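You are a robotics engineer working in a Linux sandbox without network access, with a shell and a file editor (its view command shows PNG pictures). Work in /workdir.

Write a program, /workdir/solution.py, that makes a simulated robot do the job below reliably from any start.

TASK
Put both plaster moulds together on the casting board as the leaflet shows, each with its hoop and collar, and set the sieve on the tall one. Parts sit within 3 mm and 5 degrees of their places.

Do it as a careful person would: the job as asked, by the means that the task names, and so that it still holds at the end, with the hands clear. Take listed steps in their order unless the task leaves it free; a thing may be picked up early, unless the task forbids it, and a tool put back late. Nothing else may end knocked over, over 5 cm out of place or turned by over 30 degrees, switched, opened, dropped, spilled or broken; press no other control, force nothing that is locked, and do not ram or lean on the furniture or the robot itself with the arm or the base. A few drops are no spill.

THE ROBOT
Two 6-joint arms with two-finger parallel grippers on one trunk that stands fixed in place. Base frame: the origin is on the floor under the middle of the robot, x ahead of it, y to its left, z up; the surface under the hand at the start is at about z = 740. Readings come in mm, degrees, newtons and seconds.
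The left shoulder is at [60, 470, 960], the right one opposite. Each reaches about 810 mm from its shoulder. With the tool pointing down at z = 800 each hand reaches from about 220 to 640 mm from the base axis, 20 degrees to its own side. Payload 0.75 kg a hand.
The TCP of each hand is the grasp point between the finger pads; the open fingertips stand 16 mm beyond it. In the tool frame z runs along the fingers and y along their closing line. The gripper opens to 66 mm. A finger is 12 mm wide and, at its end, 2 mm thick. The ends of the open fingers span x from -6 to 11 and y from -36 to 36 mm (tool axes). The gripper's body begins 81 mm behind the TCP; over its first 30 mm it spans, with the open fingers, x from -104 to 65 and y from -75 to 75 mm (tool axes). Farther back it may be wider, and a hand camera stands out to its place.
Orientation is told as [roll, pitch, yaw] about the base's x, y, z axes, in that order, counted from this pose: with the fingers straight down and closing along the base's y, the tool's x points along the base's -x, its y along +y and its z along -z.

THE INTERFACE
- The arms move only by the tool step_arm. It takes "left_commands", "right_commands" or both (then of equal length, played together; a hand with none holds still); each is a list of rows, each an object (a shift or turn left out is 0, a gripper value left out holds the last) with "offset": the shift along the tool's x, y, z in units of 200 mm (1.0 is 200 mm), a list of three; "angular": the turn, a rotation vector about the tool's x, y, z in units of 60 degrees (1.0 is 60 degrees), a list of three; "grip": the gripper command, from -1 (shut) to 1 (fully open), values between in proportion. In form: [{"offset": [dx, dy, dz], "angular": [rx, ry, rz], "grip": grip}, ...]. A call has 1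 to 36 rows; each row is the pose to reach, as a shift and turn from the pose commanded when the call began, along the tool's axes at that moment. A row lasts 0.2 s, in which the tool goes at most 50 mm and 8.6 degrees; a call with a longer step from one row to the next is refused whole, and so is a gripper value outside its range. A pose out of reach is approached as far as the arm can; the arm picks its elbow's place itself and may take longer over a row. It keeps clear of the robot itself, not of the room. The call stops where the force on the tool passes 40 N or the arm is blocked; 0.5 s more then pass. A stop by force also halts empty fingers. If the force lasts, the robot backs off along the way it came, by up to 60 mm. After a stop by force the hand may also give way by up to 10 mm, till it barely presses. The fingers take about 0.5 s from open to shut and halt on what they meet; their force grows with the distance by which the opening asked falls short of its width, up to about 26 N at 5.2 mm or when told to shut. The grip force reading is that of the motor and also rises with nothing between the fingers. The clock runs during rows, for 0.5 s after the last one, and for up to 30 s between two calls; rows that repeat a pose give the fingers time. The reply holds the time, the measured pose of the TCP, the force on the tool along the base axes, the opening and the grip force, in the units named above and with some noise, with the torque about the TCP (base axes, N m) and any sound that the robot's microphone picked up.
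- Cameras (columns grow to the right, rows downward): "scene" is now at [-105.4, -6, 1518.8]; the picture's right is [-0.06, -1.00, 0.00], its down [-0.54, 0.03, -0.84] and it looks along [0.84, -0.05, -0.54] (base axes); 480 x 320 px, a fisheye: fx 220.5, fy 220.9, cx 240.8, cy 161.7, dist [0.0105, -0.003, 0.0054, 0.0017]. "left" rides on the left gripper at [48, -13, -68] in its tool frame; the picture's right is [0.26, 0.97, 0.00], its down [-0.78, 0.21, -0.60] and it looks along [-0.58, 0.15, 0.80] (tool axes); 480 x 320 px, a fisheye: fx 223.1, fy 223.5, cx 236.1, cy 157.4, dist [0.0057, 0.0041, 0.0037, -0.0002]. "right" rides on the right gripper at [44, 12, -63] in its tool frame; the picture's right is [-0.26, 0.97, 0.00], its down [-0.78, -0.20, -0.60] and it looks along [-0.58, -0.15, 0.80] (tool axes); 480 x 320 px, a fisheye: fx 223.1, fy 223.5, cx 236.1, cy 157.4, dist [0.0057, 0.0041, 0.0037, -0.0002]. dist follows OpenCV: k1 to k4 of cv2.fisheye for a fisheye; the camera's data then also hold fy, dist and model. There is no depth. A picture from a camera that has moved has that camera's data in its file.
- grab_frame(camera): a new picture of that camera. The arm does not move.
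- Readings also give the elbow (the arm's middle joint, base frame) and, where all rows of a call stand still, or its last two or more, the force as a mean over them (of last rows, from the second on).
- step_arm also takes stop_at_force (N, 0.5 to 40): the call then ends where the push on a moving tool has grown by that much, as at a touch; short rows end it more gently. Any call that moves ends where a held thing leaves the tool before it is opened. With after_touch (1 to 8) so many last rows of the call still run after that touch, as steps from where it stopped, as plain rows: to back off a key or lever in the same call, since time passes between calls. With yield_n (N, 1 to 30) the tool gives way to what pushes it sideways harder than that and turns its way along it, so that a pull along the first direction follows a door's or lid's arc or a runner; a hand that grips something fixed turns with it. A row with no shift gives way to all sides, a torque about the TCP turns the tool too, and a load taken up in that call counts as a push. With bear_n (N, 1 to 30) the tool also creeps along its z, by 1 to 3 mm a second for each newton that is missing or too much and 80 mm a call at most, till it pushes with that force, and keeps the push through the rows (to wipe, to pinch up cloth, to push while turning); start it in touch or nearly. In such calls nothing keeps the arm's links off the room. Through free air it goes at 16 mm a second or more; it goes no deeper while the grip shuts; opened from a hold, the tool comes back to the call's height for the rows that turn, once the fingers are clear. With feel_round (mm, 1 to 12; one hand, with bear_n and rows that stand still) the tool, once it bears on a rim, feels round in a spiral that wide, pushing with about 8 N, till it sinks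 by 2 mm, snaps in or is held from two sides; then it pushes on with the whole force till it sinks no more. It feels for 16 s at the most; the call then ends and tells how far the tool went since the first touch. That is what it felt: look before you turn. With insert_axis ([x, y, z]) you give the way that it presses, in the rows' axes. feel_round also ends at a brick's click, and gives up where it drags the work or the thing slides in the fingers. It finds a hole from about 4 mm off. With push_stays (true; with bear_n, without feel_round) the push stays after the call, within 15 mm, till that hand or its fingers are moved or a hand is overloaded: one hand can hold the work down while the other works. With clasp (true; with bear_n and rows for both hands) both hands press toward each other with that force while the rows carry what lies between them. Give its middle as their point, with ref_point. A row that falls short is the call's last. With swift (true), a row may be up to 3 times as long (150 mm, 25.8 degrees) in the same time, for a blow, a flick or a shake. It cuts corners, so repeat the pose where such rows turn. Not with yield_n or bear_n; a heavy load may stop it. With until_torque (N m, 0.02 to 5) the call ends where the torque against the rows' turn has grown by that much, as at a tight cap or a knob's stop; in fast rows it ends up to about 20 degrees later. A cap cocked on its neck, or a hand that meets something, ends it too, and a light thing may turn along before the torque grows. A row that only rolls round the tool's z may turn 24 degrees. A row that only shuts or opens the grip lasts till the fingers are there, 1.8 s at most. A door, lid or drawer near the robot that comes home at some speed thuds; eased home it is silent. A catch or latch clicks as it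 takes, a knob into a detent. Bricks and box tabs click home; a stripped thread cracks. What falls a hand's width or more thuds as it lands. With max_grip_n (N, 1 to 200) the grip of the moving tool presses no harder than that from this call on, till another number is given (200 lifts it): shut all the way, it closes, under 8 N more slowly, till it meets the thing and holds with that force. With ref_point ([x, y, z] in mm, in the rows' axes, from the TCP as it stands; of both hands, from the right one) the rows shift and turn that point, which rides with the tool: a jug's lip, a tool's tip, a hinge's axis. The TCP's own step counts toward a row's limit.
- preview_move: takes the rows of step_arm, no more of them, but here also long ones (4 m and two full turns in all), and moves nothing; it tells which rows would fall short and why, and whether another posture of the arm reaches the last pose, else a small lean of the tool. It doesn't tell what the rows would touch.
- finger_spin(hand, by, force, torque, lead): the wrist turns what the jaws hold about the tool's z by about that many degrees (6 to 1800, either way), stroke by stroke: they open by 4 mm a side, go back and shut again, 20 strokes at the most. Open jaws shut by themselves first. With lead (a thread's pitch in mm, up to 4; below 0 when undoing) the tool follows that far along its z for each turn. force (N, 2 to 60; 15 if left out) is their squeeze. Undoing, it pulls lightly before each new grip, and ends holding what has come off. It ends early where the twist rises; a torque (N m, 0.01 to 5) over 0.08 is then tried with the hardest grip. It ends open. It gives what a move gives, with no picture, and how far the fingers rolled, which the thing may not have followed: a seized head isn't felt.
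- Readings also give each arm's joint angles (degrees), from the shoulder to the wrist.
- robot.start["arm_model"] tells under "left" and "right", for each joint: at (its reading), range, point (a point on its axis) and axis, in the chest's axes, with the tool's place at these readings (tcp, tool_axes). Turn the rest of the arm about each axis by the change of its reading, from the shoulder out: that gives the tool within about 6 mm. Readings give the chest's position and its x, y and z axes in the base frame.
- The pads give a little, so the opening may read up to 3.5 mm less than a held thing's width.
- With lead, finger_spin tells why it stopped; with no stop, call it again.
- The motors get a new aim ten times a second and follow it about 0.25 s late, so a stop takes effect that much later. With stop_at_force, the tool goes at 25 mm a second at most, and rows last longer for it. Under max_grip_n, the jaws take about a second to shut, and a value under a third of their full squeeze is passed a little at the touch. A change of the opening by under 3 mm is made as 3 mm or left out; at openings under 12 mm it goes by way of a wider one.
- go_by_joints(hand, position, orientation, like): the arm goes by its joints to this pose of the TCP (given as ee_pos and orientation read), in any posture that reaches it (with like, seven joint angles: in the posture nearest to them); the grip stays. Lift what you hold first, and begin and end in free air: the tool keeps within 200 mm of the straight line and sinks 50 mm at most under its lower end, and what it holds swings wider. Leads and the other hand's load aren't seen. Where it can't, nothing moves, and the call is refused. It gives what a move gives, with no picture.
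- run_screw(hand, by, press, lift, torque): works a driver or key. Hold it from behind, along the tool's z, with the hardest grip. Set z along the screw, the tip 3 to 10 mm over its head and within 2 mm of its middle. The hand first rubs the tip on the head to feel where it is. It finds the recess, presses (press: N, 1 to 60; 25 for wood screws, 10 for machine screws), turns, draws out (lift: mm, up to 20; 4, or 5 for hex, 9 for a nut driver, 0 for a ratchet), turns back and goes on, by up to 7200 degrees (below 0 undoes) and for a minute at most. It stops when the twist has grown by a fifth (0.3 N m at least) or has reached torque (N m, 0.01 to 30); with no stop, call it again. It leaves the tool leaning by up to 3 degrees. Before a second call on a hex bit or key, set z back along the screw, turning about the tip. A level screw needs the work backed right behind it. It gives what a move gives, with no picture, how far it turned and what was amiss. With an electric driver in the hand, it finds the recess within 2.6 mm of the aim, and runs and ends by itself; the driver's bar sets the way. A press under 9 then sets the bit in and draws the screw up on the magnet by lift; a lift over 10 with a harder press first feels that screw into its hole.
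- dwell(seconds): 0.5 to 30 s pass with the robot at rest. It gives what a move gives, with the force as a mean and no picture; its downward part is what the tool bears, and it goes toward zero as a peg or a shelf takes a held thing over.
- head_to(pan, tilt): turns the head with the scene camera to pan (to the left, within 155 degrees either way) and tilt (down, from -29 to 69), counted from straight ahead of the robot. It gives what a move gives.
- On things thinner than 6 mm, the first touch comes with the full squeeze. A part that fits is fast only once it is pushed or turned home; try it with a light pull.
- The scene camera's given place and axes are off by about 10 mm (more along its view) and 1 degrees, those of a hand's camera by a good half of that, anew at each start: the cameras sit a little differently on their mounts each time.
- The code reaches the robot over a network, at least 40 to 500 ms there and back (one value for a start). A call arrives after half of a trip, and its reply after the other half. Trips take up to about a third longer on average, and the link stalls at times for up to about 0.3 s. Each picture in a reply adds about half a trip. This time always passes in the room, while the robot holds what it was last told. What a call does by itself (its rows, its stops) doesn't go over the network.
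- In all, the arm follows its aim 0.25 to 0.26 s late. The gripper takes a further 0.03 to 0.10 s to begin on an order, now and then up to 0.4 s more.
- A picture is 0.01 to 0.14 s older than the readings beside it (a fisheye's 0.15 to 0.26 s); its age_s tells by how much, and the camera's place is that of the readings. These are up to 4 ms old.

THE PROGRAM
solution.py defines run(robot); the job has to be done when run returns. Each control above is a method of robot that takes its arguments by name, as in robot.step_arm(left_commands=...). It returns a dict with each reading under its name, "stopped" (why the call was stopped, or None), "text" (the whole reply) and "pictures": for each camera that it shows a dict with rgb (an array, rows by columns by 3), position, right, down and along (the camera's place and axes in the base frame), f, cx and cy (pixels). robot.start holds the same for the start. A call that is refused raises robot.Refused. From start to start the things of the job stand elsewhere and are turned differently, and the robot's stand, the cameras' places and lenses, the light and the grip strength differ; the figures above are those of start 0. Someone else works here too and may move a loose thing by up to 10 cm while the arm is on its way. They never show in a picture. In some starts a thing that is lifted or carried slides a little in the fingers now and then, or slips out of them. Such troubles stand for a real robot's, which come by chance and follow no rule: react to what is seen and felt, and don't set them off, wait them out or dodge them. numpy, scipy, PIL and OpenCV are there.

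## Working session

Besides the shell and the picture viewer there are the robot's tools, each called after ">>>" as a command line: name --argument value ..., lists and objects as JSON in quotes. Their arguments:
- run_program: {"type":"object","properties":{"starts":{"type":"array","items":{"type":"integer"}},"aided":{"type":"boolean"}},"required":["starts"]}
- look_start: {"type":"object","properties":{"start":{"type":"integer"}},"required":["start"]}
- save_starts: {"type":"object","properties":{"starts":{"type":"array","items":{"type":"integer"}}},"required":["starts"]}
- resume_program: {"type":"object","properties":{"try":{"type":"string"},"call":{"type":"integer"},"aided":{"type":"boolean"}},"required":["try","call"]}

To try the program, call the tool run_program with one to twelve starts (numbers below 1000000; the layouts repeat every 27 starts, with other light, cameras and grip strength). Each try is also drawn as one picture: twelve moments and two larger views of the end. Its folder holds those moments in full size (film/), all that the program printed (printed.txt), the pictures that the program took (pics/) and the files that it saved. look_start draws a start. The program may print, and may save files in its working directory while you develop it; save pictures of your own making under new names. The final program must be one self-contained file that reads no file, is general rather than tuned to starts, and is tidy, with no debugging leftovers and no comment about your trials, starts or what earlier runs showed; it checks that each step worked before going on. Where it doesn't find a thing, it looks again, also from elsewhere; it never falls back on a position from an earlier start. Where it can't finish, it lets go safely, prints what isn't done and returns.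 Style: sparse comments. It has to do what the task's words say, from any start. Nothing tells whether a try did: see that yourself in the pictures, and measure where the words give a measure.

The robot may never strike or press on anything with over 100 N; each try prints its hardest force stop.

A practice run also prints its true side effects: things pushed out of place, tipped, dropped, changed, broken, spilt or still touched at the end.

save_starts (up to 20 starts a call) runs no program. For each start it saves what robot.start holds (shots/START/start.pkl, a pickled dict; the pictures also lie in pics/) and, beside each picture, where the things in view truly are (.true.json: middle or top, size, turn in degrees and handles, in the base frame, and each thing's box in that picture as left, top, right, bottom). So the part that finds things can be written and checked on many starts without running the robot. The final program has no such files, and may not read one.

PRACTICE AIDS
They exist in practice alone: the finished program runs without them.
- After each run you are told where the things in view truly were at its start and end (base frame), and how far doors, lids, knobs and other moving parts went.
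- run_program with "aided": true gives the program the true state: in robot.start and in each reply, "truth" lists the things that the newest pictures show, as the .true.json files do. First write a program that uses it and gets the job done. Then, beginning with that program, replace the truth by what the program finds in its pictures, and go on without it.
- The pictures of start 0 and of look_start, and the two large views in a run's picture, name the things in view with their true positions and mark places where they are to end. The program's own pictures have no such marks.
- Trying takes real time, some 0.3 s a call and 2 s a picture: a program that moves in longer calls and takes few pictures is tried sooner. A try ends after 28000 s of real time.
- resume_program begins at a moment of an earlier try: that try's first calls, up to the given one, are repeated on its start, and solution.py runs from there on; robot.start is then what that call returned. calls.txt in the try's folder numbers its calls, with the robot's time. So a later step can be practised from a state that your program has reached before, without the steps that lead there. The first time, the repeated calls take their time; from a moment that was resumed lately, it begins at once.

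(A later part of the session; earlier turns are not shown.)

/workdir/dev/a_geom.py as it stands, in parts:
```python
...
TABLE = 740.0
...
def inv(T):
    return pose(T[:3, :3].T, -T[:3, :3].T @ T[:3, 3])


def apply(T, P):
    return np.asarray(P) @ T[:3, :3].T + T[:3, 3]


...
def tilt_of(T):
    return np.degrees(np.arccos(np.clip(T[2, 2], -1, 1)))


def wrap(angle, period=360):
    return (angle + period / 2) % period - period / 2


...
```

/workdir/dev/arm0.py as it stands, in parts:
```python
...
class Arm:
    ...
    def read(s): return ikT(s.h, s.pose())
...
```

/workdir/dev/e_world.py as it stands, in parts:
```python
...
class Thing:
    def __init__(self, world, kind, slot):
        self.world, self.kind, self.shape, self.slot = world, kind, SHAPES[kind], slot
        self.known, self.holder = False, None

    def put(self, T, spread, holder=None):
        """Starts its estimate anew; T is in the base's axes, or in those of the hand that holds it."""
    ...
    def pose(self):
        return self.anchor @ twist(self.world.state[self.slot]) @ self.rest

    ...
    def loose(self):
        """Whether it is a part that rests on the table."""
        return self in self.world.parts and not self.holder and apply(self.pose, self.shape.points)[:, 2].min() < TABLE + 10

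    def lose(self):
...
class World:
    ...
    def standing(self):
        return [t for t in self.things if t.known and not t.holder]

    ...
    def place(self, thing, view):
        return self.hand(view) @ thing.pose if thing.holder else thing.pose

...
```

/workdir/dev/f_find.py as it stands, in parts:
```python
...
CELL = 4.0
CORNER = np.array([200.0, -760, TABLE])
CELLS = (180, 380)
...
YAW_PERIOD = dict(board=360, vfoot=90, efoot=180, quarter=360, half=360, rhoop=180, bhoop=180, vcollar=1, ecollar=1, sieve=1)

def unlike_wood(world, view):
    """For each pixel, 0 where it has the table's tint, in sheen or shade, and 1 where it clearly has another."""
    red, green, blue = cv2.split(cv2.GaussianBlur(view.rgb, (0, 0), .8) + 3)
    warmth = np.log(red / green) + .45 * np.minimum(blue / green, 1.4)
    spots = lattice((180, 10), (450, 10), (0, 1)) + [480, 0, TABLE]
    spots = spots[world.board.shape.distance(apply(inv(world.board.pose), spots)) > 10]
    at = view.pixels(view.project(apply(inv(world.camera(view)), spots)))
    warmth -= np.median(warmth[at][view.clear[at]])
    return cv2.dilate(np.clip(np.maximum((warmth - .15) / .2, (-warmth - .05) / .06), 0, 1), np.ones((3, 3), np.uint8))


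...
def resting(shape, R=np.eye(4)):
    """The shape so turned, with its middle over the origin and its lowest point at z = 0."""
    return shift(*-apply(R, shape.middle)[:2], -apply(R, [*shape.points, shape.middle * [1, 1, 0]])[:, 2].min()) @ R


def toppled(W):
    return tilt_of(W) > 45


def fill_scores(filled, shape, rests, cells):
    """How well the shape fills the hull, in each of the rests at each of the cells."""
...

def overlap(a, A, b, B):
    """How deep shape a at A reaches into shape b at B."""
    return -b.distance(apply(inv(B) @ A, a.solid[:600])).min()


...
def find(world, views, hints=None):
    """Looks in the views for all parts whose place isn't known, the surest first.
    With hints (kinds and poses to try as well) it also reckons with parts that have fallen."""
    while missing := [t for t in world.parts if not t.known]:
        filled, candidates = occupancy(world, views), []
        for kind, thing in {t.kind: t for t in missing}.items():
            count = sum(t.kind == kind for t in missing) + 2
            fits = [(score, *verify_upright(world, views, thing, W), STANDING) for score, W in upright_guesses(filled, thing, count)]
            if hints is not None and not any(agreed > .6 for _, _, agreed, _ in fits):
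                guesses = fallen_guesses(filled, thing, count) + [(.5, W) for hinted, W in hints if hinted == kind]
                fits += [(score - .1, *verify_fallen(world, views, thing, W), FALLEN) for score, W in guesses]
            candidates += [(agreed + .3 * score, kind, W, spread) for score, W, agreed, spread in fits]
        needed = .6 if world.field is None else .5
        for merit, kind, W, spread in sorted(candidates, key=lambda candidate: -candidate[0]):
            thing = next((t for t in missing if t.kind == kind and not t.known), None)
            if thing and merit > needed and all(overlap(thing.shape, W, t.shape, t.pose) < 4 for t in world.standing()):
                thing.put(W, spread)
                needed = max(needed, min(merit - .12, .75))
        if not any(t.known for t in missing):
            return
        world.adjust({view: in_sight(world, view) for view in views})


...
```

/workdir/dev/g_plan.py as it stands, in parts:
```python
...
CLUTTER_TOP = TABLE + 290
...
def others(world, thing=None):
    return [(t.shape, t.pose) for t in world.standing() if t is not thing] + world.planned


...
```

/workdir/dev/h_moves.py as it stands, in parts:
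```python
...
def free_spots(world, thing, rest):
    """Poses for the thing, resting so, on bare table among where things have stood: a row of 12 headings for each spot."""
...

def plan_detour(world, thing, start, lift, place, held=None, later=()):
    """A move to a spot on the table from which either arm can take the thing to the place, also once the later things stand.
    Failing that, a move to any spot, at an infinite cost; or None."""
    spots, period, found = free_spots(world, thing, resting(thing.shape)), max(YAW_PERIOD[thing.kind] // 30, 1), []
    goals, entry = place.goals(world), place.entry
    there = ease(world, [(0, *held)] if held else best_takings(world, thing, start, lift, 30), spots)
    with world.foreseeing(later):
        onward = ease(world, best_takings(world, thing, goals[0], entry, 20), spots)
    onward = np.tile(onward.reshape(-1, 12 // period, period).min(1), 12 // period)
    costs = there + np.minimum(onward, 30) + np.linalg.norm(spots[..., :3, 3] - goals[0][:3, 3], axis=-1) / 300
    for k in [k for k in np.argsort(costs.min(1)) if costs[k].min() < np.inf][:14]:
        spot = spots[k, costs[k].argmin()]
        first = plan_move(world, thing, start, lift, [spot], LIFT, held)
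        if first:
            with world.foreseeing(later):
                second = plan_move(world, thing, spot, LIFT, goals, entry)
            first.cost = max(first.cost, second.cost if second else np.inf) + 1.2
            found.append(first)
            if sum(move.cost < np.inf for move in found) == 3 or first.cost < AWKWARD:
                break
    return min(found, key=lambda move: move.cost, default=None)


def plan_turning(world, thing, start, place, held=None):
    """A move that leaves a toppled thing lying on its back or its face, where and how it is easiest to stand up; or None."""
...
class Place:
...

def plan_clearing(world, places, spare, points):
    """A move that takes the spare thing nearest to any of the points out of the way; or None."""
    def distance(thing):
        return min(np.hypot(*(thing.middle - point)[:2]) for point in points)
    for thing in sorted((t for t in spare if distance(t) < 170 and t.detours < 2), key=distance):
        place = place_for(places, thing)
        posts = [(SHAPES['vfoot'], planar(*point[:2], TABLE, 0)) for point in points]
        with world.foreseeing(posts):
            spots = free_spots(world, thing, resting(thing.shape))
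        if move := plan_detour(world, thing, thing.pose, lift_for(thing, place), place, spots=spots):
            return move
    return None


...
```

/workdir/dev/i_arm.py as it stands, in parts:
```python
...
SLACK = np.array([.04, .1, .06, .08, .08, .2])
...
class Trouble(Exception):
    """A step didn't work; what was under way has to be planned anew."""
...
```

```bash
cd /workdir/dev; cat g_plan.py i_arm.py
```

```text
from f_find import *


# ------------------------------------------------------------------ grasps

def block(*sides):
    ticks = [np.linspace(a, b, int((b - a) / 17) + 2) for a, b in sides]
    X = np.stack(np.meshgrid(*ticks), -1).reshape(-1, 3)
    return X[((X == X.min(0)) | (X == X.max(0))).any(1)]


PALM = np.vstack([block((-40, 26), (-76, 76), (-125, -72)), block((-104, -40), (-45, 45), (-125, -81)),
                  block((24, 68), (-30, 30), (-125, -48)), block((-35, 35), (-35, 35), (-235, -125))])
PAD = np.array([(x, np.interp(-z, -FINGER[:, 0], FINGER[:, 3]), z) for z in np.arange(16, -45, -2.0)
                for x in np.linspace(*(np.interp(-z, -FINGER[:, 0], FINGER[:, k]) for k in (1, 2)), 7)])

# Kind, radius and height of the point between the pads, lowest height of the fingertips, greatest width of the jaws,
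# bearings about the part's axis, and whether the jaws close along the radius.
ROUND = range(0, 360, 15)
HOOP_WALL = [a for a in ROUND if 20 < a % 180 < 160]
HOLDS = [('vfoot', 0, 24, 17.2, 46, [a + b for a in ROUND[::6] for b in (-18, -9, 0, 9, 18)], True),
         ('efoot', 0, 24, 17.5, 30, [a + b for a in (90, 270) for b in range(-45, 46, 15)], True),
         ('quarter', 31, 88, 81, 32, range(-21, 22, 7), True), ('quarter', 31.4, 86, 79, 64, (0,), False),
         ('half', 25.5, 48, 39, 20, range(-60, 61, 15), True),
         ('rhoop', 61, 8, 2.5, 13, (0, 180), False), ('rhoop', 46.6, 8, 2.5, 7, HOOP_WALL, True),
         ('bhoop', 49, 8, 2.5, 13, (0, 180), False), ('bhoop', 34.7, 8, 2.5, 7, HOOP_WALL, True),
         ('vcollar', 29, 18, 9, 31, ROUND, True), ('ecollar', 0, 15, 8, 61, ROUND, True), ('sieve', 0, 24, 15, 61, ROUND, True)]
# Kind, roll of the lying part, and the fingertips' place along, across and above its axis.
TOPPLED_HOLDS = [('quarter', 0, 73, 0, -40), ('quarter', 180, 73, 0, 21), ('quarter', 135, 73, 22, 9), ('quarter', 225, 73, -22, 9),
                 ('half', 13, 38, 26, -6), ('half', -13, 38, -26, -6), ('half', 180, 42, 0, 7)]


@functools.cache
def hand_points(width):
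    heights = (16, 11, 6, 0, -7, -15, -25, -35, -45, -55, -70)
    return np.vstack([*(finger_ring(z, width, sign) for z in heights for sign in (-1, 1)), PALM])


def tightness(room):
    return 5 * np.exp(-room / 1.5) if room > .8 else np.inf


class Grasp:
    """The tool's pose in a part's axes, the jaws' width on the part, the way back out, and the room on that way
    between the part and the fingers at some openings."""

    def __init__(self, shape, T, width, cost):
        self.pose, self.width = T, width
        tips = apply(T, hand_points(66)[:32])[:, 2].min()
        self.back = np.clip((shape.high[2] + 6 - tips) / max(-T[2, 2], .1), 20, 45)
        self.way = np.array([shift(0, 0, -s) for s in np.linspace(0, self.back, 5)])
        self.room = {opening: min(shape.distance(apply(T @ U, hand_points(opening))).min() for U in self.way)
                     for opening in {min(round(width + more), 66) for more in (6, 9, 12, 16)}}
        self.cost = cost + tightness(max(self.room.values()))

    def turned(self, angle):
        other = copy.copy(self)
        other.pose = turn('z', angle) @ self.pose
        return other


def close_jaws(shape, T):
    """The jaws' width on the shape, and the tool's pose once it is centred on it."""
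    reach, stops = np.arange(0, 34, .5, np.float32), []
    for sign in (-1, 1):
        X = apply(T, PAD * [1, sign, 1]) + sign * reach[:, None, None] * T[:3, 1]
        gaps = shape.distance(X).min(1)
        free = np.flatnonzero(gaps <= 0).max(initial=-1) + 1
        stops.append(reach[free] - gaps[free] if 0 < free < len(reach) else 99)
    return sum(stops), T @ shift(0, (stops[1] - stops[0]) / 2, 0)


@functools.cache
def upright_grasps(kind):
    shape, found = SHAPES[kind], []
    for radius, height, floor, widest, bearings, radial in (hold[1:] for hold in HOLDS if hold[0] == kind):
        for flip, lean, bearing in itertools.product((0, 180) if radius else (0,), range(-50, 51, 5), bearings if shape.sector else bearings[:1]):
            R = turn('z', flip + 90 * radial) @ DOWN @ turn('y', lean)
            tip = apply(R, [(FINGER[0, 1], 0, 16), (FINGER[0, 2], 0, 16)])
            offset = (floor - height + np.ptp(tip[:, 2]) / 2) / R[2, 2] * R[:3, 2] - tip.mean(0)
            options = [(*close_jaws(shape, turn('z', bearing) @ shift(radius, aside, height) @ shift(*offset) @ R), abs(aside))
                       for aside in (range(-6, 7, 2) if radius and radial else (0,))]
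            width, T, _ = min(options, key=lambda option: option[0] + .25 * option[2])
            hidden = kind.endswith('hoop') and inv(T)[0, 3] < -20
            if width < widest and not hidden:
                cost = (lean / 28) ** 2 + (not 7 < width < 61)
                if shape.sector:
                    camera_above = max(np.degrees(np.arcsin(T[2, 0])) - 5, 0)
                    cost += .6 * (bearing / max(*bearings, 1)) ** 2 + (camera_above / 12) ** 2
                grasp = Grasp(shape, T, width, cost)
                found += [grasp] if shape.sector else [grasp.turned(other - bearing) for other in bearings]
    return found


@functools.cache
def toppled_grasps(kind):
    shape, found = SHAPES[kind], []
    for (_, roll, *tips), flip, lean in itertools.product([h for h in TOPPLED_HOLDS if h[0] == kind], (0, 180), (-30, -15, 0, *range(10, 51, 5))):
        T = turn('z', -roll) @ turn('y', -90) @ shift(*tips) @ turn('y', lean) @ turn('z', flip) @ DOWN @ shift(0, 0, -16)
        width, T = close_jaws(shape, T)
        if width < 64.5:
            found.append(Grasp(shape, T, width, ((lean - 35) / 40) ** 2))
    return found


def grasps(thing, W):
    return [grasp for grasp in (toppled_grasps if toppled(W) else upright_grasps)(thing.kind) if grasp.cost < np.inf]


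# ---------------------------------------------------------------- planning

LIMITS = np.array([(-140, 140), (-60, 78), (14, 150), (-150, 150), (15, 122), (-168, 168)]).T
CLUTTER_TOP = TABLE + 290
CHEST_FRONT, CHEST_TOP = 160, 960


def strain(q):
    """A cost that grows toward the joints' limits and is infinite beyond them."""
    margins = np.minimum(q - LIMITS[0], LIMITS[1] - q)
    return np.where((margins > 0).all(-1), np.exp(-abs(margins) / 8) @ [2, 2, 7, 2, 3, 2], np.inf)


def straight(world, side, A, B, pitch):
    """Joint angles along the straight line from A to B, or None."""
    x = untwist(inv(A) @ B)
    n = int(max(np.linalg.norm(x[:3]) / pitch, np.linalg.norm(x[3:]) / 4)) + 2
    path = world.joints_for(side, A @ [twist(x * s) for s in np.linspace(0, 1, n)])
    return path if (path > LIMITS[0]).all() and (path < LIMITS[1]).all() and abs(np.diff(path, axis=0)).max() < 30 else None


def clearance(world, poses, cloud, obstacles):
    """For each of the tool's poses, how near its cloud of points comes to the table, the clutter or an obstacle."""
    poses = np.array(poses, np.float32)
    X = cloud.astype(np.float32) @ poses[:, :3, :3].transpose(0, 2, 1) + poses[:, None, :3, 3]
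    i, j = (np.clip((X[..., k] - CORNER[k]) / CELL + .5, 0, CELLS[k] - 1).astype(int) for k in (0, 1))
    gaps = np.minimum(X[..., 2] - TABLE, np.maximum(world.clutter[i, j] - 8, X[..., 2] - CLUTTER_TOP))
    gaps = np.minimum(gaps, np.maximum(X[..., 0] - CHEST_FRONT, X[..., 2] - CHEST_TOP))
    for shoulder in SHOULDER.values():
        gaps = np.minimum(gaps, np.maximum(np.hypot(X[..., 0] - shoulder[0], X[..., 1] - shoulder[1]) - 125, X[..., 2] - 1020))
    for shape, W in obstacles:
        middle, half = apply(W, shape.middle), abs(W[:3, :3]) @ (shape.high - shape.middle) + 30
        near = (X[..., 2] < middle[2] + half[2]) & (abs(X[..., 0] - middle[0]) < half[0]) & (abs(X[..., 1] - middle[1]) < half[1])
        if near.any():
            gaps[near] = np.minimum(gaps[near], shape.distance(apply(inv(W), X[near])))
    return np.minimum(gaps.min(1), 30)


def others(world, thing=None):
    return [(t.shape, t.pose) for t in world.standing() if t is not thing] + world.planned


def load_points(thing, T, width):
    """The hand's points with those of the thing that it holds at T."""
    points = thing.shape.points
    return np.vstack([hand_points(round(width)), apply(T, points[::1 + len(points) // 300]), apply(T, thing.shape.solid[:80])])


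def stance(world, side, thing, W, grasp):
    """What the surroundings add to the cost of coming in to this grasp on the thing at W, and the best opening for that."""
    way, obstacles = W @ grasp.pose @ grasp.way, others(world, thing)
    if straight(world, side, way[0], way[-1], 50) is None or clearance(world, way[::4], PALM, obstacles).min() < 5:
        return np.inf, max(grasp.room, key=grasp.room.get)
    room = {opening: min(own, clearance(world, way, hand_points(opening)[:-len(PALM)], obstacles).min())
            for opening, own in grasp.room.items()}
    opening = max(room, key=lambda opening: room[opening] + .03 * opening)
    shut = clearance(world, way[:1], hand_points(round(grasp.width))[:-len(PALM)], obstacles)[0]
    return tightness(min(room[opening], shut)) - tightness(max(grasp.room.values())), opening


def exits(world, side, T, cloud, obstacles, level, margin):
    """The best way from T to where the cloud is above the level and clear by the margin: aside if need be, then up."""
    lowest, best = apply(T, cloud)[:, 2].min() - TABLE, (np.inf, None)
    for distance in (0, 35, 80):
        for bearing in np.radians(np.arange(0, 360, 30)) if distance else (0,):
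            aside = distance * np.array([np.cos(bearing), np.sin(bearing), .3])
            rise = max(level - lowest - aside[2], 0)
            steps = np.r_[np.arange(0, min(distance + rise, 24), 6), np.arange(24, distance + rise, 12), distance + rise]
            poses = [shift(*aside * min(s / max(distance, 1), 1) + [0, 0, max(s - distance, 0)]) @ T for s in steps]
            if strain(world.joints_for(side, poses[-1])) == np.inf:
                continue
            gaps = clearance(world, poses, cloud, obstacles)
            if gaps[-1] >= margin and (gaps >= np.minimum(gaps[0] - .6 + .2 * steps, margin * .8)).all():
                legs = [straight(world, side, A, B, pitch=15) for A, B in ((T, shift(*aside) @ T), (shift(*aside) @ T, poses[-1]))]
                cost = np.exp(-gaps / 6).sum()
                if all(leg is not None for leg in legs) and cost < best[0]:
                    best = cost, [leg for leg, length in zip(legs, (distance, rise)) if length > 1]
        if best[1] is not None:
            break
    return best[1]


def crossing(world, side, corners, cloud, obstacles, margin):
    """Whether the joints can go evenly from corner to corner."""
    for a, b in zip(corners, corners[1:]):
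        n = int((abs(b - a) * [1, 1, 1, .5, .5, .25]).max() / 1.3) + 2
        if clearance(world, [world.tool(side, q) for q in np.linspace(a, b, n)], cloud, obstacles).min() < margin:
            return False
    return True


def route(world, side, start, end, cloud, obstacles, lowest=20):
    """Legs (paths of joint angles) out and across, and legs down to the end, no higher than they have to be; or None."""
    if max(strain(world.joints_for(side, T)) for T in (start, end)) == np.inf:
        return None
    for margin in (14, 7, 2):
        out, into = None, None
        for level in range(lowest, 240, 30):
            out, into = (new if new is not None else old for old, new in
                         zip((out, into), (exits(world, side, T, cloud, obstacles, level, margin) for T in (start, end))))
            if out is not None and into is not None:
                a = out[-1][-1] if out else world.joints_for(side, start)
                b = into[-1][-1] if into else world.joints_for(side, end)
                for lift in (0, 6, 14) if level < 200 else (0, 6, 14, 25):
                    middle = (a + b) / 2 - [0, lift, 0, 0, 0, 0]
                    if crossing(world, side, (a, middle, b), cloud, obstacles, margin):
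                        return [*out, np.array([a, middle, b])], [leg[::-1] for leg in into[::-1]]
    return None
from h_moves import *


# -------------------------------------------------------------------- arms

PARK = np.array([0., -15, 115, 0, 80, 0])
ELBOW_SET = 11.31
SLACK = np.array([.04, .1, .06, .08, .08, .2])
LEARNING = np.array([.25, .5, .25, .25, .25, .25])
FAST, SLOW, CREEP = 30, 8, 4


class Trouble(Exception):
    """A step didn't work; what was under way has to be planned anew."""


class NoWay(Trouble):
    """The hand has stayed where it was."""


def slopes_of(function, q):
    return np.array([(function(q + .01 * e) - function(q)) * 100 for e in np.eye(6)]).T


def read_joints(reply, side):
    """The joint readings in this model's terms, sharpened by the finer reading of the tool's place."""
    r, back, sign = reply[side + '_joint angles'], inv(read_pose(reply, side)), 1 if side == 'right' else -1
    q = np.array([sign * r[0], r[1] + ELBOW_SET, r[3] - ELBOW_SET, sign * r[4], r[5], sign * r[6]])

    def misfit(joints):
        return np.r_[untwist(back @ forward(side, joints)) * [.5, .5, .5, 1, 1, 1], joints - q]
    return q - np.linalg.lstsq(slopes_of(misfit, q), misfit(q), rcond=None)[0]


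def row_length(A, B):
    x = untwist(inv(A) @ B)
    return max(np.linalg.norm(x[:3]), 5.5 * np.linalg.norm(x[3:]))


def eased(side, path, pace):
    """The path's joint angles, row by row: at most pace mm apart, and closer at both ends."""
    dense = [path[0], *(q for a, b in zip(path, path[1:]) for q in np.linspace(a, b, int(abs(b - a).max() / 3) + 2)[1:])]
    steps = [max(row_length(forward(side, a), forward(side, b)), 4 * abs(b - a).max()) for a, b in zip(dense, dense[1:])]
    done = np.r_[0, np.cumsum(steps) + 1e-9]
    for n in itertools.count(2):
        speeds = np.minimum(pace, np.minimum(2 * 2.0 ** np.arange(n).clip(0, 9), 1.5 * 1.7 ** np.arange(n).clip(0, 9)[::-1]))
        if speeds.sum() >= done[-1]:
            marks = np.r_[0, np.cumsum(speeds)] * done[-1] / speeds.sum()
            return np.array([np.interp(marks, done, column) for column in np.transpose(dense)]).T


class Arm:
    """Drives an arm by joint angles, allowing for the friction and sag that keep each joint short of its command."""

    def __init__(self, robot, world, side):
        self.robot, self.world, self.side = robot, world, side
        self.mount = inv(read_pose(robot.start, side)) @ camera_pose(robot.start['pictures'][side])
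        self.learnt, self.play, self.way = np.zeros((2, 6)), np.zeros(6), np.ones(6)
        self.note(robot.start)
        self.command, self.synced = self.joints - self.lag(self.joints, 0), False
        self.resync()

    def note(self, reply):
        self.readings = list(reply[self.side + '_joint angles'])
        self.joints, self.width = read_joints(reply, self.side), reply[self.side + '_grip_width']

    @property
    def tool(self):
        return self.world.tool(self.side, self.joints + self.play)

    @property
    def parked(self):
        return abs(self.joints - PARK).max() < 5

    def lag(self, q, way):
        """Reading minus command where the joints come to rest from moving that way."""
        reach = UPPER * np.sin(np.radians(q[1])) + FORE * np.sin(np.radians(q[1] + q[2]))
        rising = np.array([-.17, .0016 * reach - .5, -.12, -.25, -.25, -.25]) + self.learnt[0]
        falling = np.array([.17, .0052 * reach, .7, .25, .25, .25]) + self.learnt[1]
        return (rising + falling) / 2 + way * (rising - falling) / 2

    def aim(self, command):
        """Sets the joints' command outright: finer than rows, but for free air only."""
        T = forward(self.side, command)
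        angles = Rotation.from_matrix((T @ DOWN)[:3, :3]).as_euler('xyz', degrees=True)
        try:
            reply = self.robot.go_by_joints(hand=self.side, position=T[:3, 3].tolist(), orientation=angles.tolist(), like=self.readings)
        except self.robot.Refused as refusal:
            raise Trouble(f'the {self.side} arm cannot go there') from refusal
        self.note(reply)
        self.command, self.synced = command, not reply['stopped']
        if reply['stopped']:
            raise Trouble(f"the {self.side} arm was stopped ({reply['stopped']})")

    def resync(self):
        """Rows count from the pose last commanded; a short move upward by the joints makes that pose known."""
        self.aim(self.joints - [0, 3, 0, 0, 0, 0])

    def learn(self, q, driven):
        self.learnt[(self.way < 0).astype(int), range(6)] += np.clip(self.joints - q, -1, 1) * driven * LEARNING

    def nudge(self, step, free=True):
        moved = abs(step) > SLACK
        self.way, q = np.where(moved, np.sign(step), self.way), self.joints + step
        self.aim(np.where(moved, q - self.lag(q, self.way), self.command))
        self.learn(q, moved * free)

    def glide(self, T):
        """A short move in which all joints start together: those that turn back take up their slack first."""
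        q = self.world.joints_for(self.side, T) - self.play
        if np.isnan(q).any():
            raise Trouble('out of reach')
        turns = (q - self.joints) * self.way < -SLACK
        if turns.any():
            self.aim(np.where(turns, self.joints - self.lag(self.joints, -.8 * self.way), self.command))
        self.nudge(q - self.joints, free=False)

    def call(self, rows, **options):
        reply = self.robot.step_arm(**{self.side + '_commands': rows}, **options)
        self.note(reply)
        if reply['stopped'] or 'out of reach' in reply['text'] or 'would meet' in reply['text']:
            self.synced = 'commanded pose is now the measured' in reply['text']
            self.command = self.joints if self.synced else self.joints - self.lag(self.joints, 0)
            raise Trouble(f"the {self.side} arm was stopped ({reply['stopped'] or 'short of its aim'})")

    def send(self, commands, **options):
        rows, last = [], self.command
        for q in commands:
            n = int(row_length(forward(self.side, last), forward(self.side, q)) / 42) + 1
            rows, last = rows + list(np.linspace(last, q, n + 1)[1:]), q
        while rows:
            back = inv(forward(self.side, self.command))
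            twists = (untwist(back @ forward(self.side, q)) for q in rows[:36])
            twists = list(itertools.takewhile(lambda x: np.linalg.norm(x[3:]) < 165, twists))
            self.call([dict(offset=(x[:3] / 200).tolist(), angular=(x[3:] / 60).tolist()) for x in twists], **options)
            self.command, rows = rows[len(twists) - 1], rows[len(twists):]

    def follow(self, path, pace, free=True, **options):
        """Goes along a path of joint angles that begins about where the arm is; in free air it learns the lag."""
        path = eased(self.side, path, pace)
        path += np.outer(np.linspace(1, 0, len(path)), self.joints - path[0])
        at, command, commands, driven = self.joints, self.command, [], np.zeros(6, bool)
        for k, q in enumerate(path):
            ahead = path[min(k + 2, len(path) - 1)] - at
            turns = (ahead * self.way < -SLACK) & ((q - at) * self.way < SLACK / 4)
            self.way = np.where(turns, -self.way, self.way)
            moves = turns | (ahead * self.way > SLACK * ~driven)
            at = np.where(moves & ((q - at) * self.way > 0), q, at)
            command, driven = np.where(moves, at - self.lag(at, self.way), command), driven | moves
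            commands.append(command)
        self.send(commands, **options)
        self.learn(at, driven * free)

    def line(self, T, pace=SLOW, **options):
        x = untwist(inv(self.tool) @ T)
        steps = np.linspace(0, 1, int(np.linalg.norm(x[:3]) / 5) + 2)
        path = np.array([self.world.joints_for(self.side, self.tool @ twist(x * s)) for s in steps]) - self.play
        if np.isnan(path).any() or abs(np.diff(path, axis=0)).max() > 30:
            raise Trouble('out of reach')
        self.follow(path, pace, **options)

    def miss(self, T, point, q=None):
        """How a point of the tool has to shift, and the tool to turn, to get to T (base axes)."""
        A = self.world.tool(self.side, (self.joints if q is None else q) + self.play)
        return np.r_[apply(T, point) - apply(A, point), untwist(T @ inv(A))[3:]]

    def settle(self, T, point=(0, 0, 0), tolerance=.9, height=4):
        """Brings a point of the tool over its place: the smaller the miss, the fewer of the stiff big joints are moved."""
        for _ in range(6):
            miss = self.miss(T, point)
            aside, tilt = np.hypot(*miss[:2]), np.hypot(*miss[3:5])
            if abs(miss[2]) > height or aside > 8:
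                used = [0, 1, 2, 3, 4, 5]
            elif aside > 3 or tilt > 1.5:
                used = [0, 2, 3, 4, 5]
            elif aside > tolerance or abs(miss[5]) > tolerance:
                used = [3, 4, 5]
            else:
                return
            weights, step = np.array([1, 1, 1 if 1 in used else .1, .7, .7, 1]), np.zeros(6)
            J = slopes_of(lambda q: self.miss(T, point, q), self.joints)[:, used] * weights[:, None]
            step[used] = -np.linalg.solve(J.T @ J + .02 * np.eye(len(used)), J.T @ (miss * weights))
            self.nudge(step)

    def relax(self):
        """Takes the push off whatever the hand touches."""
        self.send([self.joints - self.lag(self.joints, 0)])

    def grip(self, *widths):
        self.call([{'grip': float(width) / 33 - 1} for width in widths for _ in range(2)])

    def close(self, width):
        """Shuts the jaws on something that wide, in small steps lest it tip."""
        self.grip(*np.arange(min(width + 5, self.width - 3), max(width - 5, 0), -3.1), 0)
```

```bash
cd /workdir/dev; cat j_see.py devkit.py z_dev.py ld.py; cat t21.py t22.py t47.py t51.py
```

```text
from i_arm import *


# ---------------------------------------------------------------- tracking

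IN_HAND = np.array([2, 1, 2, 1.5, 3, 1.5])
SET_DOWN = np.array([1.5, 1.5, 1.5, 1.2, 1.2, 1.5])
SEATED = (.8, .8, .3, .5, .5, 1.5)


def grab(thing, side, tool, grasp):
    """The closing jaws centre the thing between them."""
    held = inv(tool) @ thing.pose
    thing.put(shift(0, apply(inv(grasp) @ inv(held), (0, 0, 0))[1], 0) @ held, IN_HAND, side)


def tally(world, views, thing, W):
    """How much of the thing's outline at W agrees with the pictures, and how much of it they show."""
    return np.sum([(match.agreed, match.seen) for match in (world.match(view, thing, 2, W) for view in views)], 0)


def merit(world, views, thing, W):
    return tally(world, views, thing, W) @ [1, -.3]


def refit_held(world, view, thing):
    """Starts the estimate of a held thing anew if it has clearly slid or swung between the pads."""
    hand = world.hand(view)
    agreed, seen = tally(world, [view], thing, world.refine([view], thing, hand @ thing.pose, IN_HAND / 2, FINE, hand)[0])
    offsets = lattice((4.5, 1.5), (0, 1), (6, 1.5)) @ hand[:3, :3].T
    swings = [0, 4, 8, 13, 19, *range(25, 80 if agreed < .3 * seen - 5 else 0, 6)]
    turns = [turn('y', swing) for swing in {*swings, *np.negative(swings)}] + [turn(axis, angle) for axis in 'xz' for angle in (-8, -4, 4, 8)]
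    fits = [world.refine([view], thing, world.search([view], thing, [hand @ T @ thing.pose], offsets), IN_HAND, FINE, hand)[0] for T in turns]
    jumps = [np.linalg.norm(untwist(inv(hand) @ W @ inv(thing.pose)) / IN_HAND) for W in fits]
    gains = [merit(world, [view], thing, W) - (agreed - .26 * seen) - 2 - jump for W, jump in zip(fits, jumps)]
    if max(gains) > 0:
        thing.put(inv(hand) @ fits[np.argmax(gains)], IN_HAND / 2, view.name)


def refit_set(world, views, thing, goal, spread=SET_DOWN):
    """Finds a thing that has been let go: where it belongs, where it was thought to be, or near there."""
    offsets = lattice((4.5, 1.5), (4.5, 1.5), (3, 3))
    starts = [goal, thing.pose] + [world.search(views, thing, [W], offsets) for W in (goal, thing.pose)]
    fits = [world.refine(views, thing, W, spread, FINE)[0] for W in starts]
    thing.put(fits[np.argmax([merit(world, views, thing, W) - doubt for W, doubt in zip(fits, (0, 2, 3, 3))])], SET_DOWN)


def refit_loose(world, view, thing):
    """A pose near the known one that fits the picture well, for a part that was misjudged or nudged; or None."""
    starts = (world.search([view], thing, [W], lattice((12, 1.5), (12, 1.5), (0, 1))) for W in turned(thing.pose, thing.middle, range(-21, 22, 7)))
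    spread = FALLEN if tilt_of(thing.pose) > 3 else STANDING
    W, agreed = max((world.refine([view], thing, W, spread, FINE) for W in starts), key=lambda fit: fit[1])
    return (W, spread) if agreed > .5 else None


def agreements(world, view, things):
    tallies = {thing: tally(world, [view], thing, None) for thing in things}
    return {thing: agreed / seen for thing, (agreed, seen) in tallies.items() if seen > (60 if thing.loose else 25)}


def observe(world, view, reaches=FINE):
    """Brings the estimate up to date with a hand's picture, and loses the loose parts that are no longer where they were."""
    held = [t for t in world.parts if t.holder == view.name]
    world.age()
    for thing in held:
        world.cov[thing.slot, thing.slot] += np.square(IN_HAND / 5)
        refit_held(world, view, thing)
    things = held + in_sight(world, view, 380)
    world.adjust({view: things}, reaches)
    agreement = agreements(world, view, things)
    refits = {t: refit_loose(world, view, t) for t in agreement if t.loose and agreement[t] < .42}
    if refits or min(agreement.values(), default=1) < .25:
        world.revert()
        for thing, refit in refits.items():
            if refit:
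                thing.put(*refit)
            elif agreement[thing] < .3:
                thing.lose()
        world.adjust({view: [t for t in things if t.known and (refits.get(t) or agreement.get(t, 0) >= .25)]}, reaches)
    world.commit()
from a_geom import *
KIND = {'vase mould foot': 'vfoot', 'vase mould quarter': 'quarter', 'red hoop': 'rhoop', 'vase mould collar': 'vcollar', 'yellow slip sieve': 'sieve', 'egg cup mould foot': 'efoot', 'egg cup mould half': 'half', 'blue hoop': 'bhoop', 'egg cup mould collar': 'ecollar'}
def true_pose(t):
    k = KIND[t['name']]; c = t['centre']; z = t['foot_top_z'][0]
    if k == 'quarter': return planar(c[0], c[1], z, t['yaw']-90) @ planar(-29.7, 0, 0, 0)
    if k == 'half': return planar(c[0], c[1], z, t['yaw']-90) @ planar(-18, 0, 0, 0)
    return planar(c[0], c[1], z, t['yaw'])
from j_job import *
from devkit import *
import pickle, traceback, time
np.set_printoptions(suppress=True, linewidth=220, precision=1)
LOG = []; T0 = time.time(); DEV = dict(truth=[], n=0, t=0, calls=0)
_print = print; OUT = open('dev.txt', 'w')
def say(*a): _print(f"[{DEV['calls']} {DEV['t']:.0f}s]", *a, file=OUT, flush=True)
def print(*a): _print(*a, file=OUT, flush=True); str(a[0]).startswith(('Both', 'Not done')) and _print(*a)
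class Rec:
    def __init__(s, r): s.r = r; s.start = r.start; s.Refused = r.Refused
    def __getattr__(s, name):
        f = getattr(s.r, name)
        def g(**kw):
            rep = f(**kw); DEV['calls'] += 1; DEV['t'] = rep.get('time', DEV['t'])
            if rep.get('truth'): DEV['truth'] = rep['truth']
            tx = rep.get('text', '')
            if rep.get('stopped') or 'sound' in tx or 'out of reach' in tx or 'would meet' in tx: say('TEXT', name, rep.get('stopped'), [l for l in tx.split('\n') if not l.startswith(('left_', 'right_', 'chest', 'head', 'time'))])
            LOG.append((name, kw, dict(rep))); return rep
        return g
def overlay(w, v, label, s=2):
    im = cv2.resize(v.rgb.astype(np.uint8), None, fx=s, fy=s, interpolation=cv2.INTER_CUBIC)
    for t in w.things:
        if t.known and t.holder in (None, v.name) and t.kind != 'fingers':
            m = w.match(v, t, 2); uv = m.spots - m.offsets[:, None] * m.normals
            for u in (uv + .5) * s - .5: cv2.circle(im, (int(round(u[0] * 8)), int(round(u[1] * 8))), 7, (255, 0, 255) if t.holder else (0, 255, 0), -1, cv2.LINE_AA, 3)
    im = np.ascontiguousarray(im if v.name == 'scene' else im[::-1, ::-1]); cv2.putText(im, label, (3, 18), 0, .7, (255, 255, 0), 2); return im
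def truth_of(t, W):
    c = [(np.linalg.norm(np.array(x['centre']) - apply(W, t.shape.middle)), i) for i, x in enumerate(DEV['truth']) if KIND.get(x['name']) == t.kind]
    return DEV['truth'][min(c)[1]] if c else None
def wrapm(cls, name):
    def deco(f):
        old = getattr(cls, name); setattr(cls, name, lambda self, *a, **k: f(old, self, *a, **k))
    return deco
_observe = observe
def observe(w, view, *a, **k):
    before = {t: t.pose for t in w.parts if t.known}
    _observe(w, view, *a, **k); DEV['n'] += 1
    r = agreements(w, view, [t for t in w.parts if t.holder == view.name] + in_sight(w, view, 380))
    say(f'look{DEV["n"]}', ' '.join(f'{t.kind[:2]}{"*" if t.holder else ""}:{q:.2f}' for t, q in r.items()), 'play', np.array2string(view.play, precision=2))
    for t in before:
        if t.known:
            d = untwist(inv(before[t] @ shift(*t.shape.middle)) @ t.pose @ shift(*t.shape.middle))
            if t.holder or abs(d).max() > .8: say('     moved', t.kind, d)
        else: say('LOST', t.kind)
    cv2.imwrite(f'v{DEV["n"]:03d}.jpg', overlay(w, view, str(DEV['n']))[..., ::-1])
@wrapm(Arm, 'settle')
def _(old, arm, T, point=(0, 0, 0), *a, **k):
    m = arm.miss(T, point); c = DEV['calls']; old(arm, T, point, *a, **k); say('  settle', m, '->', arm.miss(T, point), DEV['calls'] - c)
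@wrapm(Job, 'pick')
def _(old, job, move, *a, **k):
    say('PICK', move.thing.kind, move.side, 'at', move.thing.middle, 'lean %.0f w %.1f cost %.1f' % (np.degrees(np.arccos(-move.grasp.pose[2, 2])), move.grasp.width, move.cost), 'to', move.goal[:3, 3], f'real {time.time()-T0:.0f}')
    old(job, move, *a, **k); say('  width', job.arms[move.side].width, 'inhand-nominal', untwist(move.thing.pose @ move.grasp.pose))
@wrapm(Job, 'put')
def _(old, job, move, place=None):
    old(job, move, place); t = move.thing; x = truth_of(t, t.pose); goal = place.goal_near(job.world, move.goal) if place else move.goal
    say('  PUT', t.kind, 'table' if not place else 'ok' if place.checked else 'doubt', 'error', untwist(inv(goal @ shift(*t.shape.middle)) @ t.pose @ shift(*t.shape.middle)), 'est', t.middle, 'truth', x and (x['centre'], x['yaw'], x['tilt']))
@wrapm(Job, 'survey')
def _(old, job):
    old(job); say('survey', f'real {time.time()-T0:.0f}', 'board', untwist(job.world.board.pose), 'missing', [t.kind for t in job.missing()])
    for h in SIDES: say(job.world.state[job.world.slots[h]])
@wrapm(Job, 'search')
def _(old, job):
    lost = job.missing(); old(job); say('SEARCH', [(t.kind, t.known and (t.middle.round(), round(tilt_of(t.pose)))) for t in lost | job.missing()])
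@wrapm(Job, 'inspect')
def _(old, job, place):
    P = [(p, p.thing) for p in job.places if p.thing and not p.checked]
    try: old(job, place)
    finally: say('INSPECT', [(p.kind, round(float(p.error(job.world, t)), 2)) for p, t in P if p.checked or not p.thing])
@wrapm(Job, 'seat')
def _(old, job, arm, thing, hand, entry):
    r = old(job, arm, thing, hand, entry); say('  SEAT', r, arm.miss(hand(0), apply(thing.pose, thing.shape.middle * [1, 1, 0])), 'J', arm.joints); return r
def snap(job):
    w = job.world
    return dict(state=w.state.copy(), cov=w.cov.copy(), things=[(t.kind, t.known, t.holder, getattr(t, 'anchor', None), getattr(t, 'rest', None)) for t in w.things], clutter=w.clutter.astype(np.float16), bare=w.bare.astype(np.float16), failed=list(w.failed),
        arms={s: (a.joints.copy(), a.play.copy(), a.width) for s, a in job.arms.items()}, placed=[p.thing and w.things.index(p.thing) for p in job.places], hints=list(job.hints))
SNAPS = []
@wrapm(Job, 'advance')
def _(old, job):
    if job.world.clutter is not None and not (SNAPS and SNAPS[-1][0] == DEV['calls']): SNAPS.append((DEV['calls'], snap(job)))
    return old(job)
def run(robot):
    try: Job(Rec(robot)).run()
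    except Exception: say(traceback.format_exc()[-500:]); _print('CRASH')
    pickle.dump(dict(start=robot.start, log=LOG), open('log.pkl', 'wb')); pickle.dump(SNAPS, open('snaps.pkl', 'wb')); say(f'end real {time.time()-T0:.0f}')
"""Loads a snapshot of a run into the current modules."""
from j_job import *
from devkit import *
import pickle,glob,sys,time
np.set_printoptions(suppress=True,linewidth=200,precision=1)
@functools.cache
def files(run):
    d=glob.glob(f'/workdir/runs/{run}*')[0]; return pickle.load(open(d+'/log.pkl','rb')),pickle.load(open(d+'/snaps.pkl','rb'))
def load(run,call=10**6):
    L,S=files(run); k,s=[x for x in S if x[0]<=call][-1]
    w=World([t[0] for t in s['things']]); w.state,w.mean,w.cov=s['state'].copy(),s['state'].copy(),s['cov'].copy(); w.posterior=w.cov
    for t,(_,kn,h,a,r) in zip(w.things,s['things']): t.known,t.holder,t.anchor,t.rest=kn,h,a,r
    w.clutter,w.bare,w.failed=s['clutter'].astype(float),s['bare'].astype(float),list(s['failed'])
    w.field=s.get('field')
    if w.field is None:
        s0=S[0][1]; out=np.ones(CELLS,np.uint8); cells=np.vstack([apply(a@r,SHAPES[k].points)-CORNER for k,kn,h,a,r in s0['things'] if kn and not h])[:,1::-1]/CELL
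        cv2.fillConvexPoly(out,cv2.convexHull(cells.astype(np.int32)),0); w.field=(ndimage.distance_transform_edt(out)*CELL<170)&(s0['clutter']>20)
    places=[p for st in leaflet() for p in st]
    for p,i in zip(places,s['placed']): p.thing=i and w.things[i]; p.checked=bool(i)
    return w,places,s,k
def views_of(run,w,a,b):
    L,_=files(run); V=[]
    for k in range(a,min(b,len(L['log']))):
        n,kw,rep=L['log'][k]
        if n=='grab_frame':
            c=kw['camera']; pic=rep['pictures'][c]
            v=View(c,pic) if c=='scene' else View(c,pic,inv(read_pose(L['start'],c))@camera_pose(L['start']['pictures'][c]),L['log'][k-1][2][c+'_grip_width'])
            v.k=k; w.mask(v); V.append(v)
    return V
def truth(run,call):
    L,_=files(run); T={}
    return next((rep['truth'] for _,_,rep in L['log'][:call][::-1] if rep.get('truth')),None)
def plan_img(w,name='/workdir/tmp/a.png',s=3):
    im=np.dstack([np.clip(w.clutter*3,0,200),np.clip(w.bare*3,0,200),np.clip(w.clutter*3,0,200)]).astype(np.uint8); im=cv2.resize(im,None,fx=s,fy=s,interpolation=cv2.INTER_NEAREST)
    for t in w.standing():
        for p in (apply(t.pose,t.shape.points)-CORNER)[:,1::-1]/CELL*s: cv2.circle(im,tuple(p.astype(int).tolist()),0,(0,0,255),-1)
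    im=np.ascontiguousarray(im[::-1,::-1]); cv2.imwrite(name,im); return im
from h_moves import *
from devkit import *
import pickle,json,sys,time
from multiprocessing import Pool
np.set_printoptions(suppress=True,linewidth=200,precision=1)
def world_of(n):
    s=pickle.load(open(f'../shots/{n}/start.pkl','rb')); TT={}
    for c in ('scene','left','right'):
        for t in json.load(open(f'../shots/{n}/pics/000_{c}.true.json'))['things']:
            if t['name'] in KIND: TT[tuple(t['centre'])]=t
    truth=[(KIND[t['name']],true_pose(t)) for t in TT.values()]
    w=World(['board','fingers','fingers']+[k for k,_ in truth]); v=View('scene',s['pictures']['scene']); b=w.board
    W=w.search([v],b,[planar(500,0,TABLE,0)],lattice((130,4),(160,4),(0,1)))
    b.put(planar(round((W[0,3]-25)/50)*50+25,round(W[1,3]/50)*50,TABLE,0),STANDING)
    for t,(k,T) in zip(w.parts,truth): t.put(T,STANDING)
    bx,by=b.pose[:2,3]; X,Y=GROUND[...,0]-bx,GROUND[...,1]-by
    w.clutter=ndimage.distance_transform_edt(~((X>215)&(abs(Y)<215)|(Y>690)|(Y<-660)))*CELL
    field = np.ones(CELLS, np.uint8)
    cells = np.vstack([apply(t.pose, t.shape.points) - CORNER for t in w.standing()])[:, 1::-1] / CELL
    cv2.fillConvexPoly(field, cv2.convexHull(cells.astype(np.int32)), 0)
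    w.bare = ndimage.distance_transform_edt((X>-235)&(w.clutter>0) & (ndimage.distance_transform_edt(field) * CELL < 90)) * CELL
    return w
DEBUG=1
def desc(w,m):
    T=m.goal@m.grasp.pose; return f'{m.side[0]}{np.degrees(np.arccos(-T[2,2])):.0f}{"c" if m.thing.kind=="quarter" and m.grasp.width>50 else ""}/{m.cost:.1f}'+(lambda a:f'!{a:.0f}' if a<27 else '')(min(w.joints_for(m.side,shift(0,0,19)@U)[2] for U in (T,m.thing.pose@m.grasp.pose)))
def job(n):
    w=world_of(n); t0=time.time(); s=f'{n:2d} {w.board.pose[:2,3]} {len(w.parts)} '; places=[p for st in leaflet() for p in st]
    for t in w.parts:
        m=plan_staging(w,places,t)
        if m: s+=f' STAGE {t.kind[:2]}:{desc(w,m)}'; t.put(m.goal,STANDING)
    for p in places:
        if not all(q.thing for q in p.supports): s+=' SKIP'; continue
        cand=[t for t in w.parts if t.kind==p.kind and all(t is not q.thing for q in places)]
        if not cand: s+=' none'; continue
        s+=' '+p.kind[:2]+':'
        for _ in range(3):
            m,final=plan_filling(w,p,cand)
            if not m: s+='FAIL'; DEBUG and __import__('t22').why(w,cand[0],p.goals(w),p.entry); cand[0].put(p.goals(w)[0],STANDING); p.thing=cand[0]; break
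            s+=desc(w,m) if final else f'[via {desc(w,m)}]'; m.thing.put(m.goal,STANDING)
            if final: p.thing=m.thing; s+='v'+''.join(str(len(vantages(w,h,m.thing.middle))) for h in SIDES); break
    return s+f' {time.time()-t0:.0f}s'
if __name__=='__main__':
    for s in Pool(2).imap(job,[int(a) for a in sys.argv[1:]]): print(s,flush=True)
from t21 import *
from collections import Counter
def why(w,t,G,entry):
    print(t.kind,apply(t.pose,t.shape.middle).round(),round(yaw_of(t.pose)),'goals',[(g[:3,3].round(),round(yaw_of(g))) for g in G[:2]])
    for side in SIDES:
        take=[];put=[];both=[]
        for g in grasps(t,t.pose):
            lean=round(np.degrees(np.arccos(-g.pose[2,2])))
            a=float(reach_cost(w,side,t.pose@g.pose,LIFT)); b=reach_cost(w,side,np.array(G)@g.pose,entry)
            sa=stance(w,side,t,t.pose,g)[0] if a<np.inf else np.inf; sb=min([c+stance(w,side,t,W,g)[0] for W,c in zip(G,b) if c<np.inf],default=np.inf)
            if a<np.inf: take.append((round(a+sa,1),lean))
            if min(b)<np.inf: put.append((round(sb,1),lean))
            if a+sa+sb<np.inf: both.append((round(a+sa+sb+g.cost,1),lean))
        f=lambda L:(len(L),sum(c<np.inf for c,_ in L),' '.join(f'{c}/{l}' for c,l in sorted(L)[:5]))
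        print(' ',side,'take',f(take),'put',f(put),'both',f(both))
from ds import *
import f_find
DBG=[]; _v=f_find.verify
def verify(world,views,thing,W,spread):
    r=_v(world,views,thing,W,spread); DBG.append((thing.kind,apply(r[0],thing.shape.middle),r[1],tilt_of(r[0]))); return r
f_find.verify=verify
def go(n):
    DBG.clear(); t0=time.time(); w,V,T=make(n); find(w,V,[] if 'lying' in sys.argv else None); w.commit(); map_ground(w,V); s=f'{n} {time.time()-t0:.0f}s'
    d=lambda k,m,tl:min(np.linalg.norm(m-x['centre'])+99*(KIND.get(x['name'])!=k)+abs(tl-x['tilt'])/4 for x in T)
    for t in w.parts:
        if not t.known: s+=f' MISS {t.kind} '+str([(round(a,2),m.round()) for k,m,a,tl in DBG if k==t.kind and d(k,m,tl)<15][-1:]); continue
        e=d(t.kind,t.middle,tilt_of(t.pose)); s+=f' {t.kind[:2]}'+'%.2f'%max(a for k,m,a,tl in DBG if k==t.kind and np.linalg.norm(m-t.middle)<15)+(f' BAD{e:.0f}' if e>12 else '')
    s+=' | false '+str(sorted([(round(float(a),2),k,m.round().tolist()) for k,m,a,tl in DBG if d(k,m,tl)>15])[-1:])
    im=plan_img(w,f'/workdir/tmp/m_{n}.png',1); cv2.putText(im,n[9:],(3,18),0,.6,(255,255,255),1); return s,im
if __name__=='__main__':
    from multiprocessing import Pool
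    ims=[]
    for s,im in Pool(2).imap(go,[a for a in sys.argv[1:] if '_' in a] or SETS): print(s,flush=True); ims.append(im)
    while len(ims)%4: ims.append(ims[0]*0)
    cv2.imwrite('/workdir/tmp/a.png',np.vstack([np.hstack(ims[i:i+4]) for i in range(0,len(ims),4)]))
from ld import *
import t22
def prep(run,call):
    L,S=files(run); k1=next(k for k,_ in S if k>call); w,places,s,k=load(run,call); V=views_of(run,w,k,k1)[-17:]
    w.age(); w.adjust({v:in_sight(w,v) for v in V}); w.revert(); miss=[t for t in w.parts if not t.known]; find(w,V,s['hints']); w.commit(); map_ground(w,V)
    return w,places,miss
if __name__=='__main__':
  for run,call in (('025_start34',80),('025_start19',270)):
    w,places,miss=prep(run,call); t=miss[0]; print(run,[(m.kind,m.known and m.middle) for m in miss]); print(t.pose.round(2))
    pickle.dump((w,places,t),open(f'/workdir/tmp/top_{run}.pkl','wb'))
    for g in toppled_grasps(t.kind):
        T=t.pose@g.pose; print('lean',round(np.degrees(np.arccos(-T[2,2]))),'ax',round(np.degrees(np.arccos(-g.pose[2,2]))),'w',round(g.width,1),'cost',round(float(g.cost),1),[(round(float(reach_cost(w,h,T,LIFT)),1),round(float(stance(w,h,t,t.pose,g)[0]),1)) for h in SIDES]) if np.degrees(np.arccos(-T[2,2]))<70 else 0
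```

```bash
cd /workdir/dev; python3 - <<'E'
import re
def sub(f,a,b,c=1):
    s=open(f).read(); assert s.count(a)>=1,(f,a); assert c!=1 or s.count(a)==1,(f,a,s.count(a)); open(f,'w').write(s.replace(a,b))
sub('h_moves.py','''def plan_detour(world, thing, start, lift, place, held=None, later=()):''','''def plan_detour(world, thing, start, lift, place, held=None, later=(), spots=None):''')
sub('h_moves.py','''    spots, period, found = free_spots(world, thing, resting(thing.shape)), max(YAW_PERIOD[thing.kind] // 30, 1), []
    goals, entry = place.goals(world), place.entry
''','''    spots = free_spots(world, thing, resting(thing.shape)) if spots is None else spots
    goals, entry, period, found = place.goals(world), place.entry, max(YAW_PERIOD[thing.kind] // 30, 1), []
''')
sub('h_moves.py','''def plan_clearing(''','''def plan_setting_down(world, thing, start, place, held):
    """A move that puts a held thing on the table: upright if that can be done, at worst as it hangs; or None."""
    return (plan_detour(world, thing, start, 0, place, held) or toppled(start) and plan_turning(world, thing, start, place, held)
            or plan_detour(world, thing, start, 0, place, held, spots=free_spots(world, thing, resting(thing.shape, pose(start[:3, :3])))))


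def plan_clearing(''')
sub('e_world.py','''        self.known, self.holder = False, None

    def put(''','''        self.known, self.holder, self.detours = False, None, 0

    def put(''')
sub('e_world.py','''        """Whether it is a part that rests on the table."""
        return self in self.world.parts and not self.holder and apply(self.pose, self.shape.points)[:, 2].min() < TABLE + 10
''','''        """Whether it is a part that rests on the table or has toppled."""
        return self in self.world.parts and not self.holder and (toppled(self.pose) or apply(self.pose, self.shape.points)[:, 2].min() < TABLE + 10)
''')
sub('f_find.py','''def toppled(W):
    return tilt_of(W) > 45


''','')
sub('a_geom.py','''def wrap(''','''def toppled(T):
    return tilt_of(T) > 45


def wrap(''')
sub('f_find.py','''        needed = .6 if world.field is None else .5
        for merit, kind, W, spread in sorted(candidates, key=lambda candidate: -candidate[0]):
            thing = next((t for t in missing if t.kind == kind and not t.known), None)
            if thing and merit > needed and all(overlap(thing.shape, W, t.shape, t.pose) < 4 for t in world.standing()):
''','''        needed = .6 if world.field is None else .55
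        for merit, kind, W, spread in sorted(candidates, key=lambda candidate: -candidate[0]):
            thing = next((t for t in missing if t.kind == kind and not t.known), None)
            if thing and merit > needed and plausible(world, thing, W):
''')
sub('f_find.py','''def overlap(a, A, b, B):
    """How deep shape a at A reaches into shape b at B."""
    return -b.distance(apply(inv(B) @ A, a.solid[:600])).min()
''','''def plausible(world, thing, W):
    """Whether the thing at W would be in the field and clear of the others."""
    solid = apply(W, thing.shape.solid[:600])
    return (world.field is None or world.field[cells_of(solid.mean(0))]) and all(
        t.shape.distance(apply(inv(t.pose), solid)).min() > -4 for t in world.standing())
''')
sub('f_find.py','''def unlike_wood(''','''def cells_of(X):
    return tuple(np.clip((X[..., k] - CORNER[k]) / CELL + .5, 0, CELLS[k] - 1).astype(int) for k in (0, 1))


def unlike_wood(''')
sub('g_plan.py','''    i, j = (np.clip((X[..., k] - CORNER[k]) / CELL + .5, 0, CELLS[k] - 1).astype(int) for k in (0, 1))
    gaps = np.minimum(X[..., 2] - TABLE, np.maximum(world.clutter[i, j] - 8, X[..., 2] - CLUTTER_TOP))''','''    gaps = np.minimum(X[..., 2] - TABLE, np.maximum(world.clutter[cells_of(X)] - 8, X[..., 2] - CLUTTER_TOP))''')
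# arm
sub('i_arm.py','''        moved = abs(step) > SLACK
        self.way, q = np.where(moved, np.sign(step), self.way), self.joints + step
''','''        moved, q = abs(step) > SLACK, self.joints + step
        if not q[2] > STRETCHED:
            raise Trouble('out of reach')
        self.way = np.where(moved, np.sign(step), self.way)
''')
sub('i_arm.py','''        if np.isnan(q).any():
            raise Trouble('out of reach')
        turns = (q''','''        turns = (q''')
sub('i_arm.py','''ELBOW_SET = 11.31
''','''ELBOW_SET, STRETCHED = 11.31, 9
''')
sub('i_arm.py','''        try:
            reply = self.robot.go_by_joints(hand=self.side, position=T[:3, 3].tolist(), orientation=angles.tolist(), like=self.readings)
        except self.robot.Refused as refusal:
            raise Trouble(f'the {self.side} arm cannot go there') from refusal
''','''        reply = self.robot.go_by_joints(hand=self.side, position=T[:3, 3].tolist(), orientation=angles.tolist(), like=self.readings)
''')
E
grep -n "overlap(" *.py | head; grep -n "Refused" *.py | head; grep -n -i "sieve\|collar" ../runs/025_start{26,28,32}/dev.txt | grep "PUT\|SEAT" | cut -c1-260; ls ../runs | tail -15
```

```text
replay.py:8:        start=L['start']; Refused=type('Refused',(Exception,),{}); k=0
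z_dev.py:10:    def __init__(s, r): s.r = r; s.start = r.start; s.Refused = r.Refused
023_start46
023_start49
024_start30
024_start33
024_start34
024_start49
025_start19
025_start26
025_start28
025_start32
025_start34
025_start37
025_start38
025_start39
026_start28grep: ../runs/025_start26/dev.txt: No such file or directory
grep: ../runs/025_start28/dev.txt: No such file or directory
grep: ../runs/025_start32/dev.txt: No such file or directory
```

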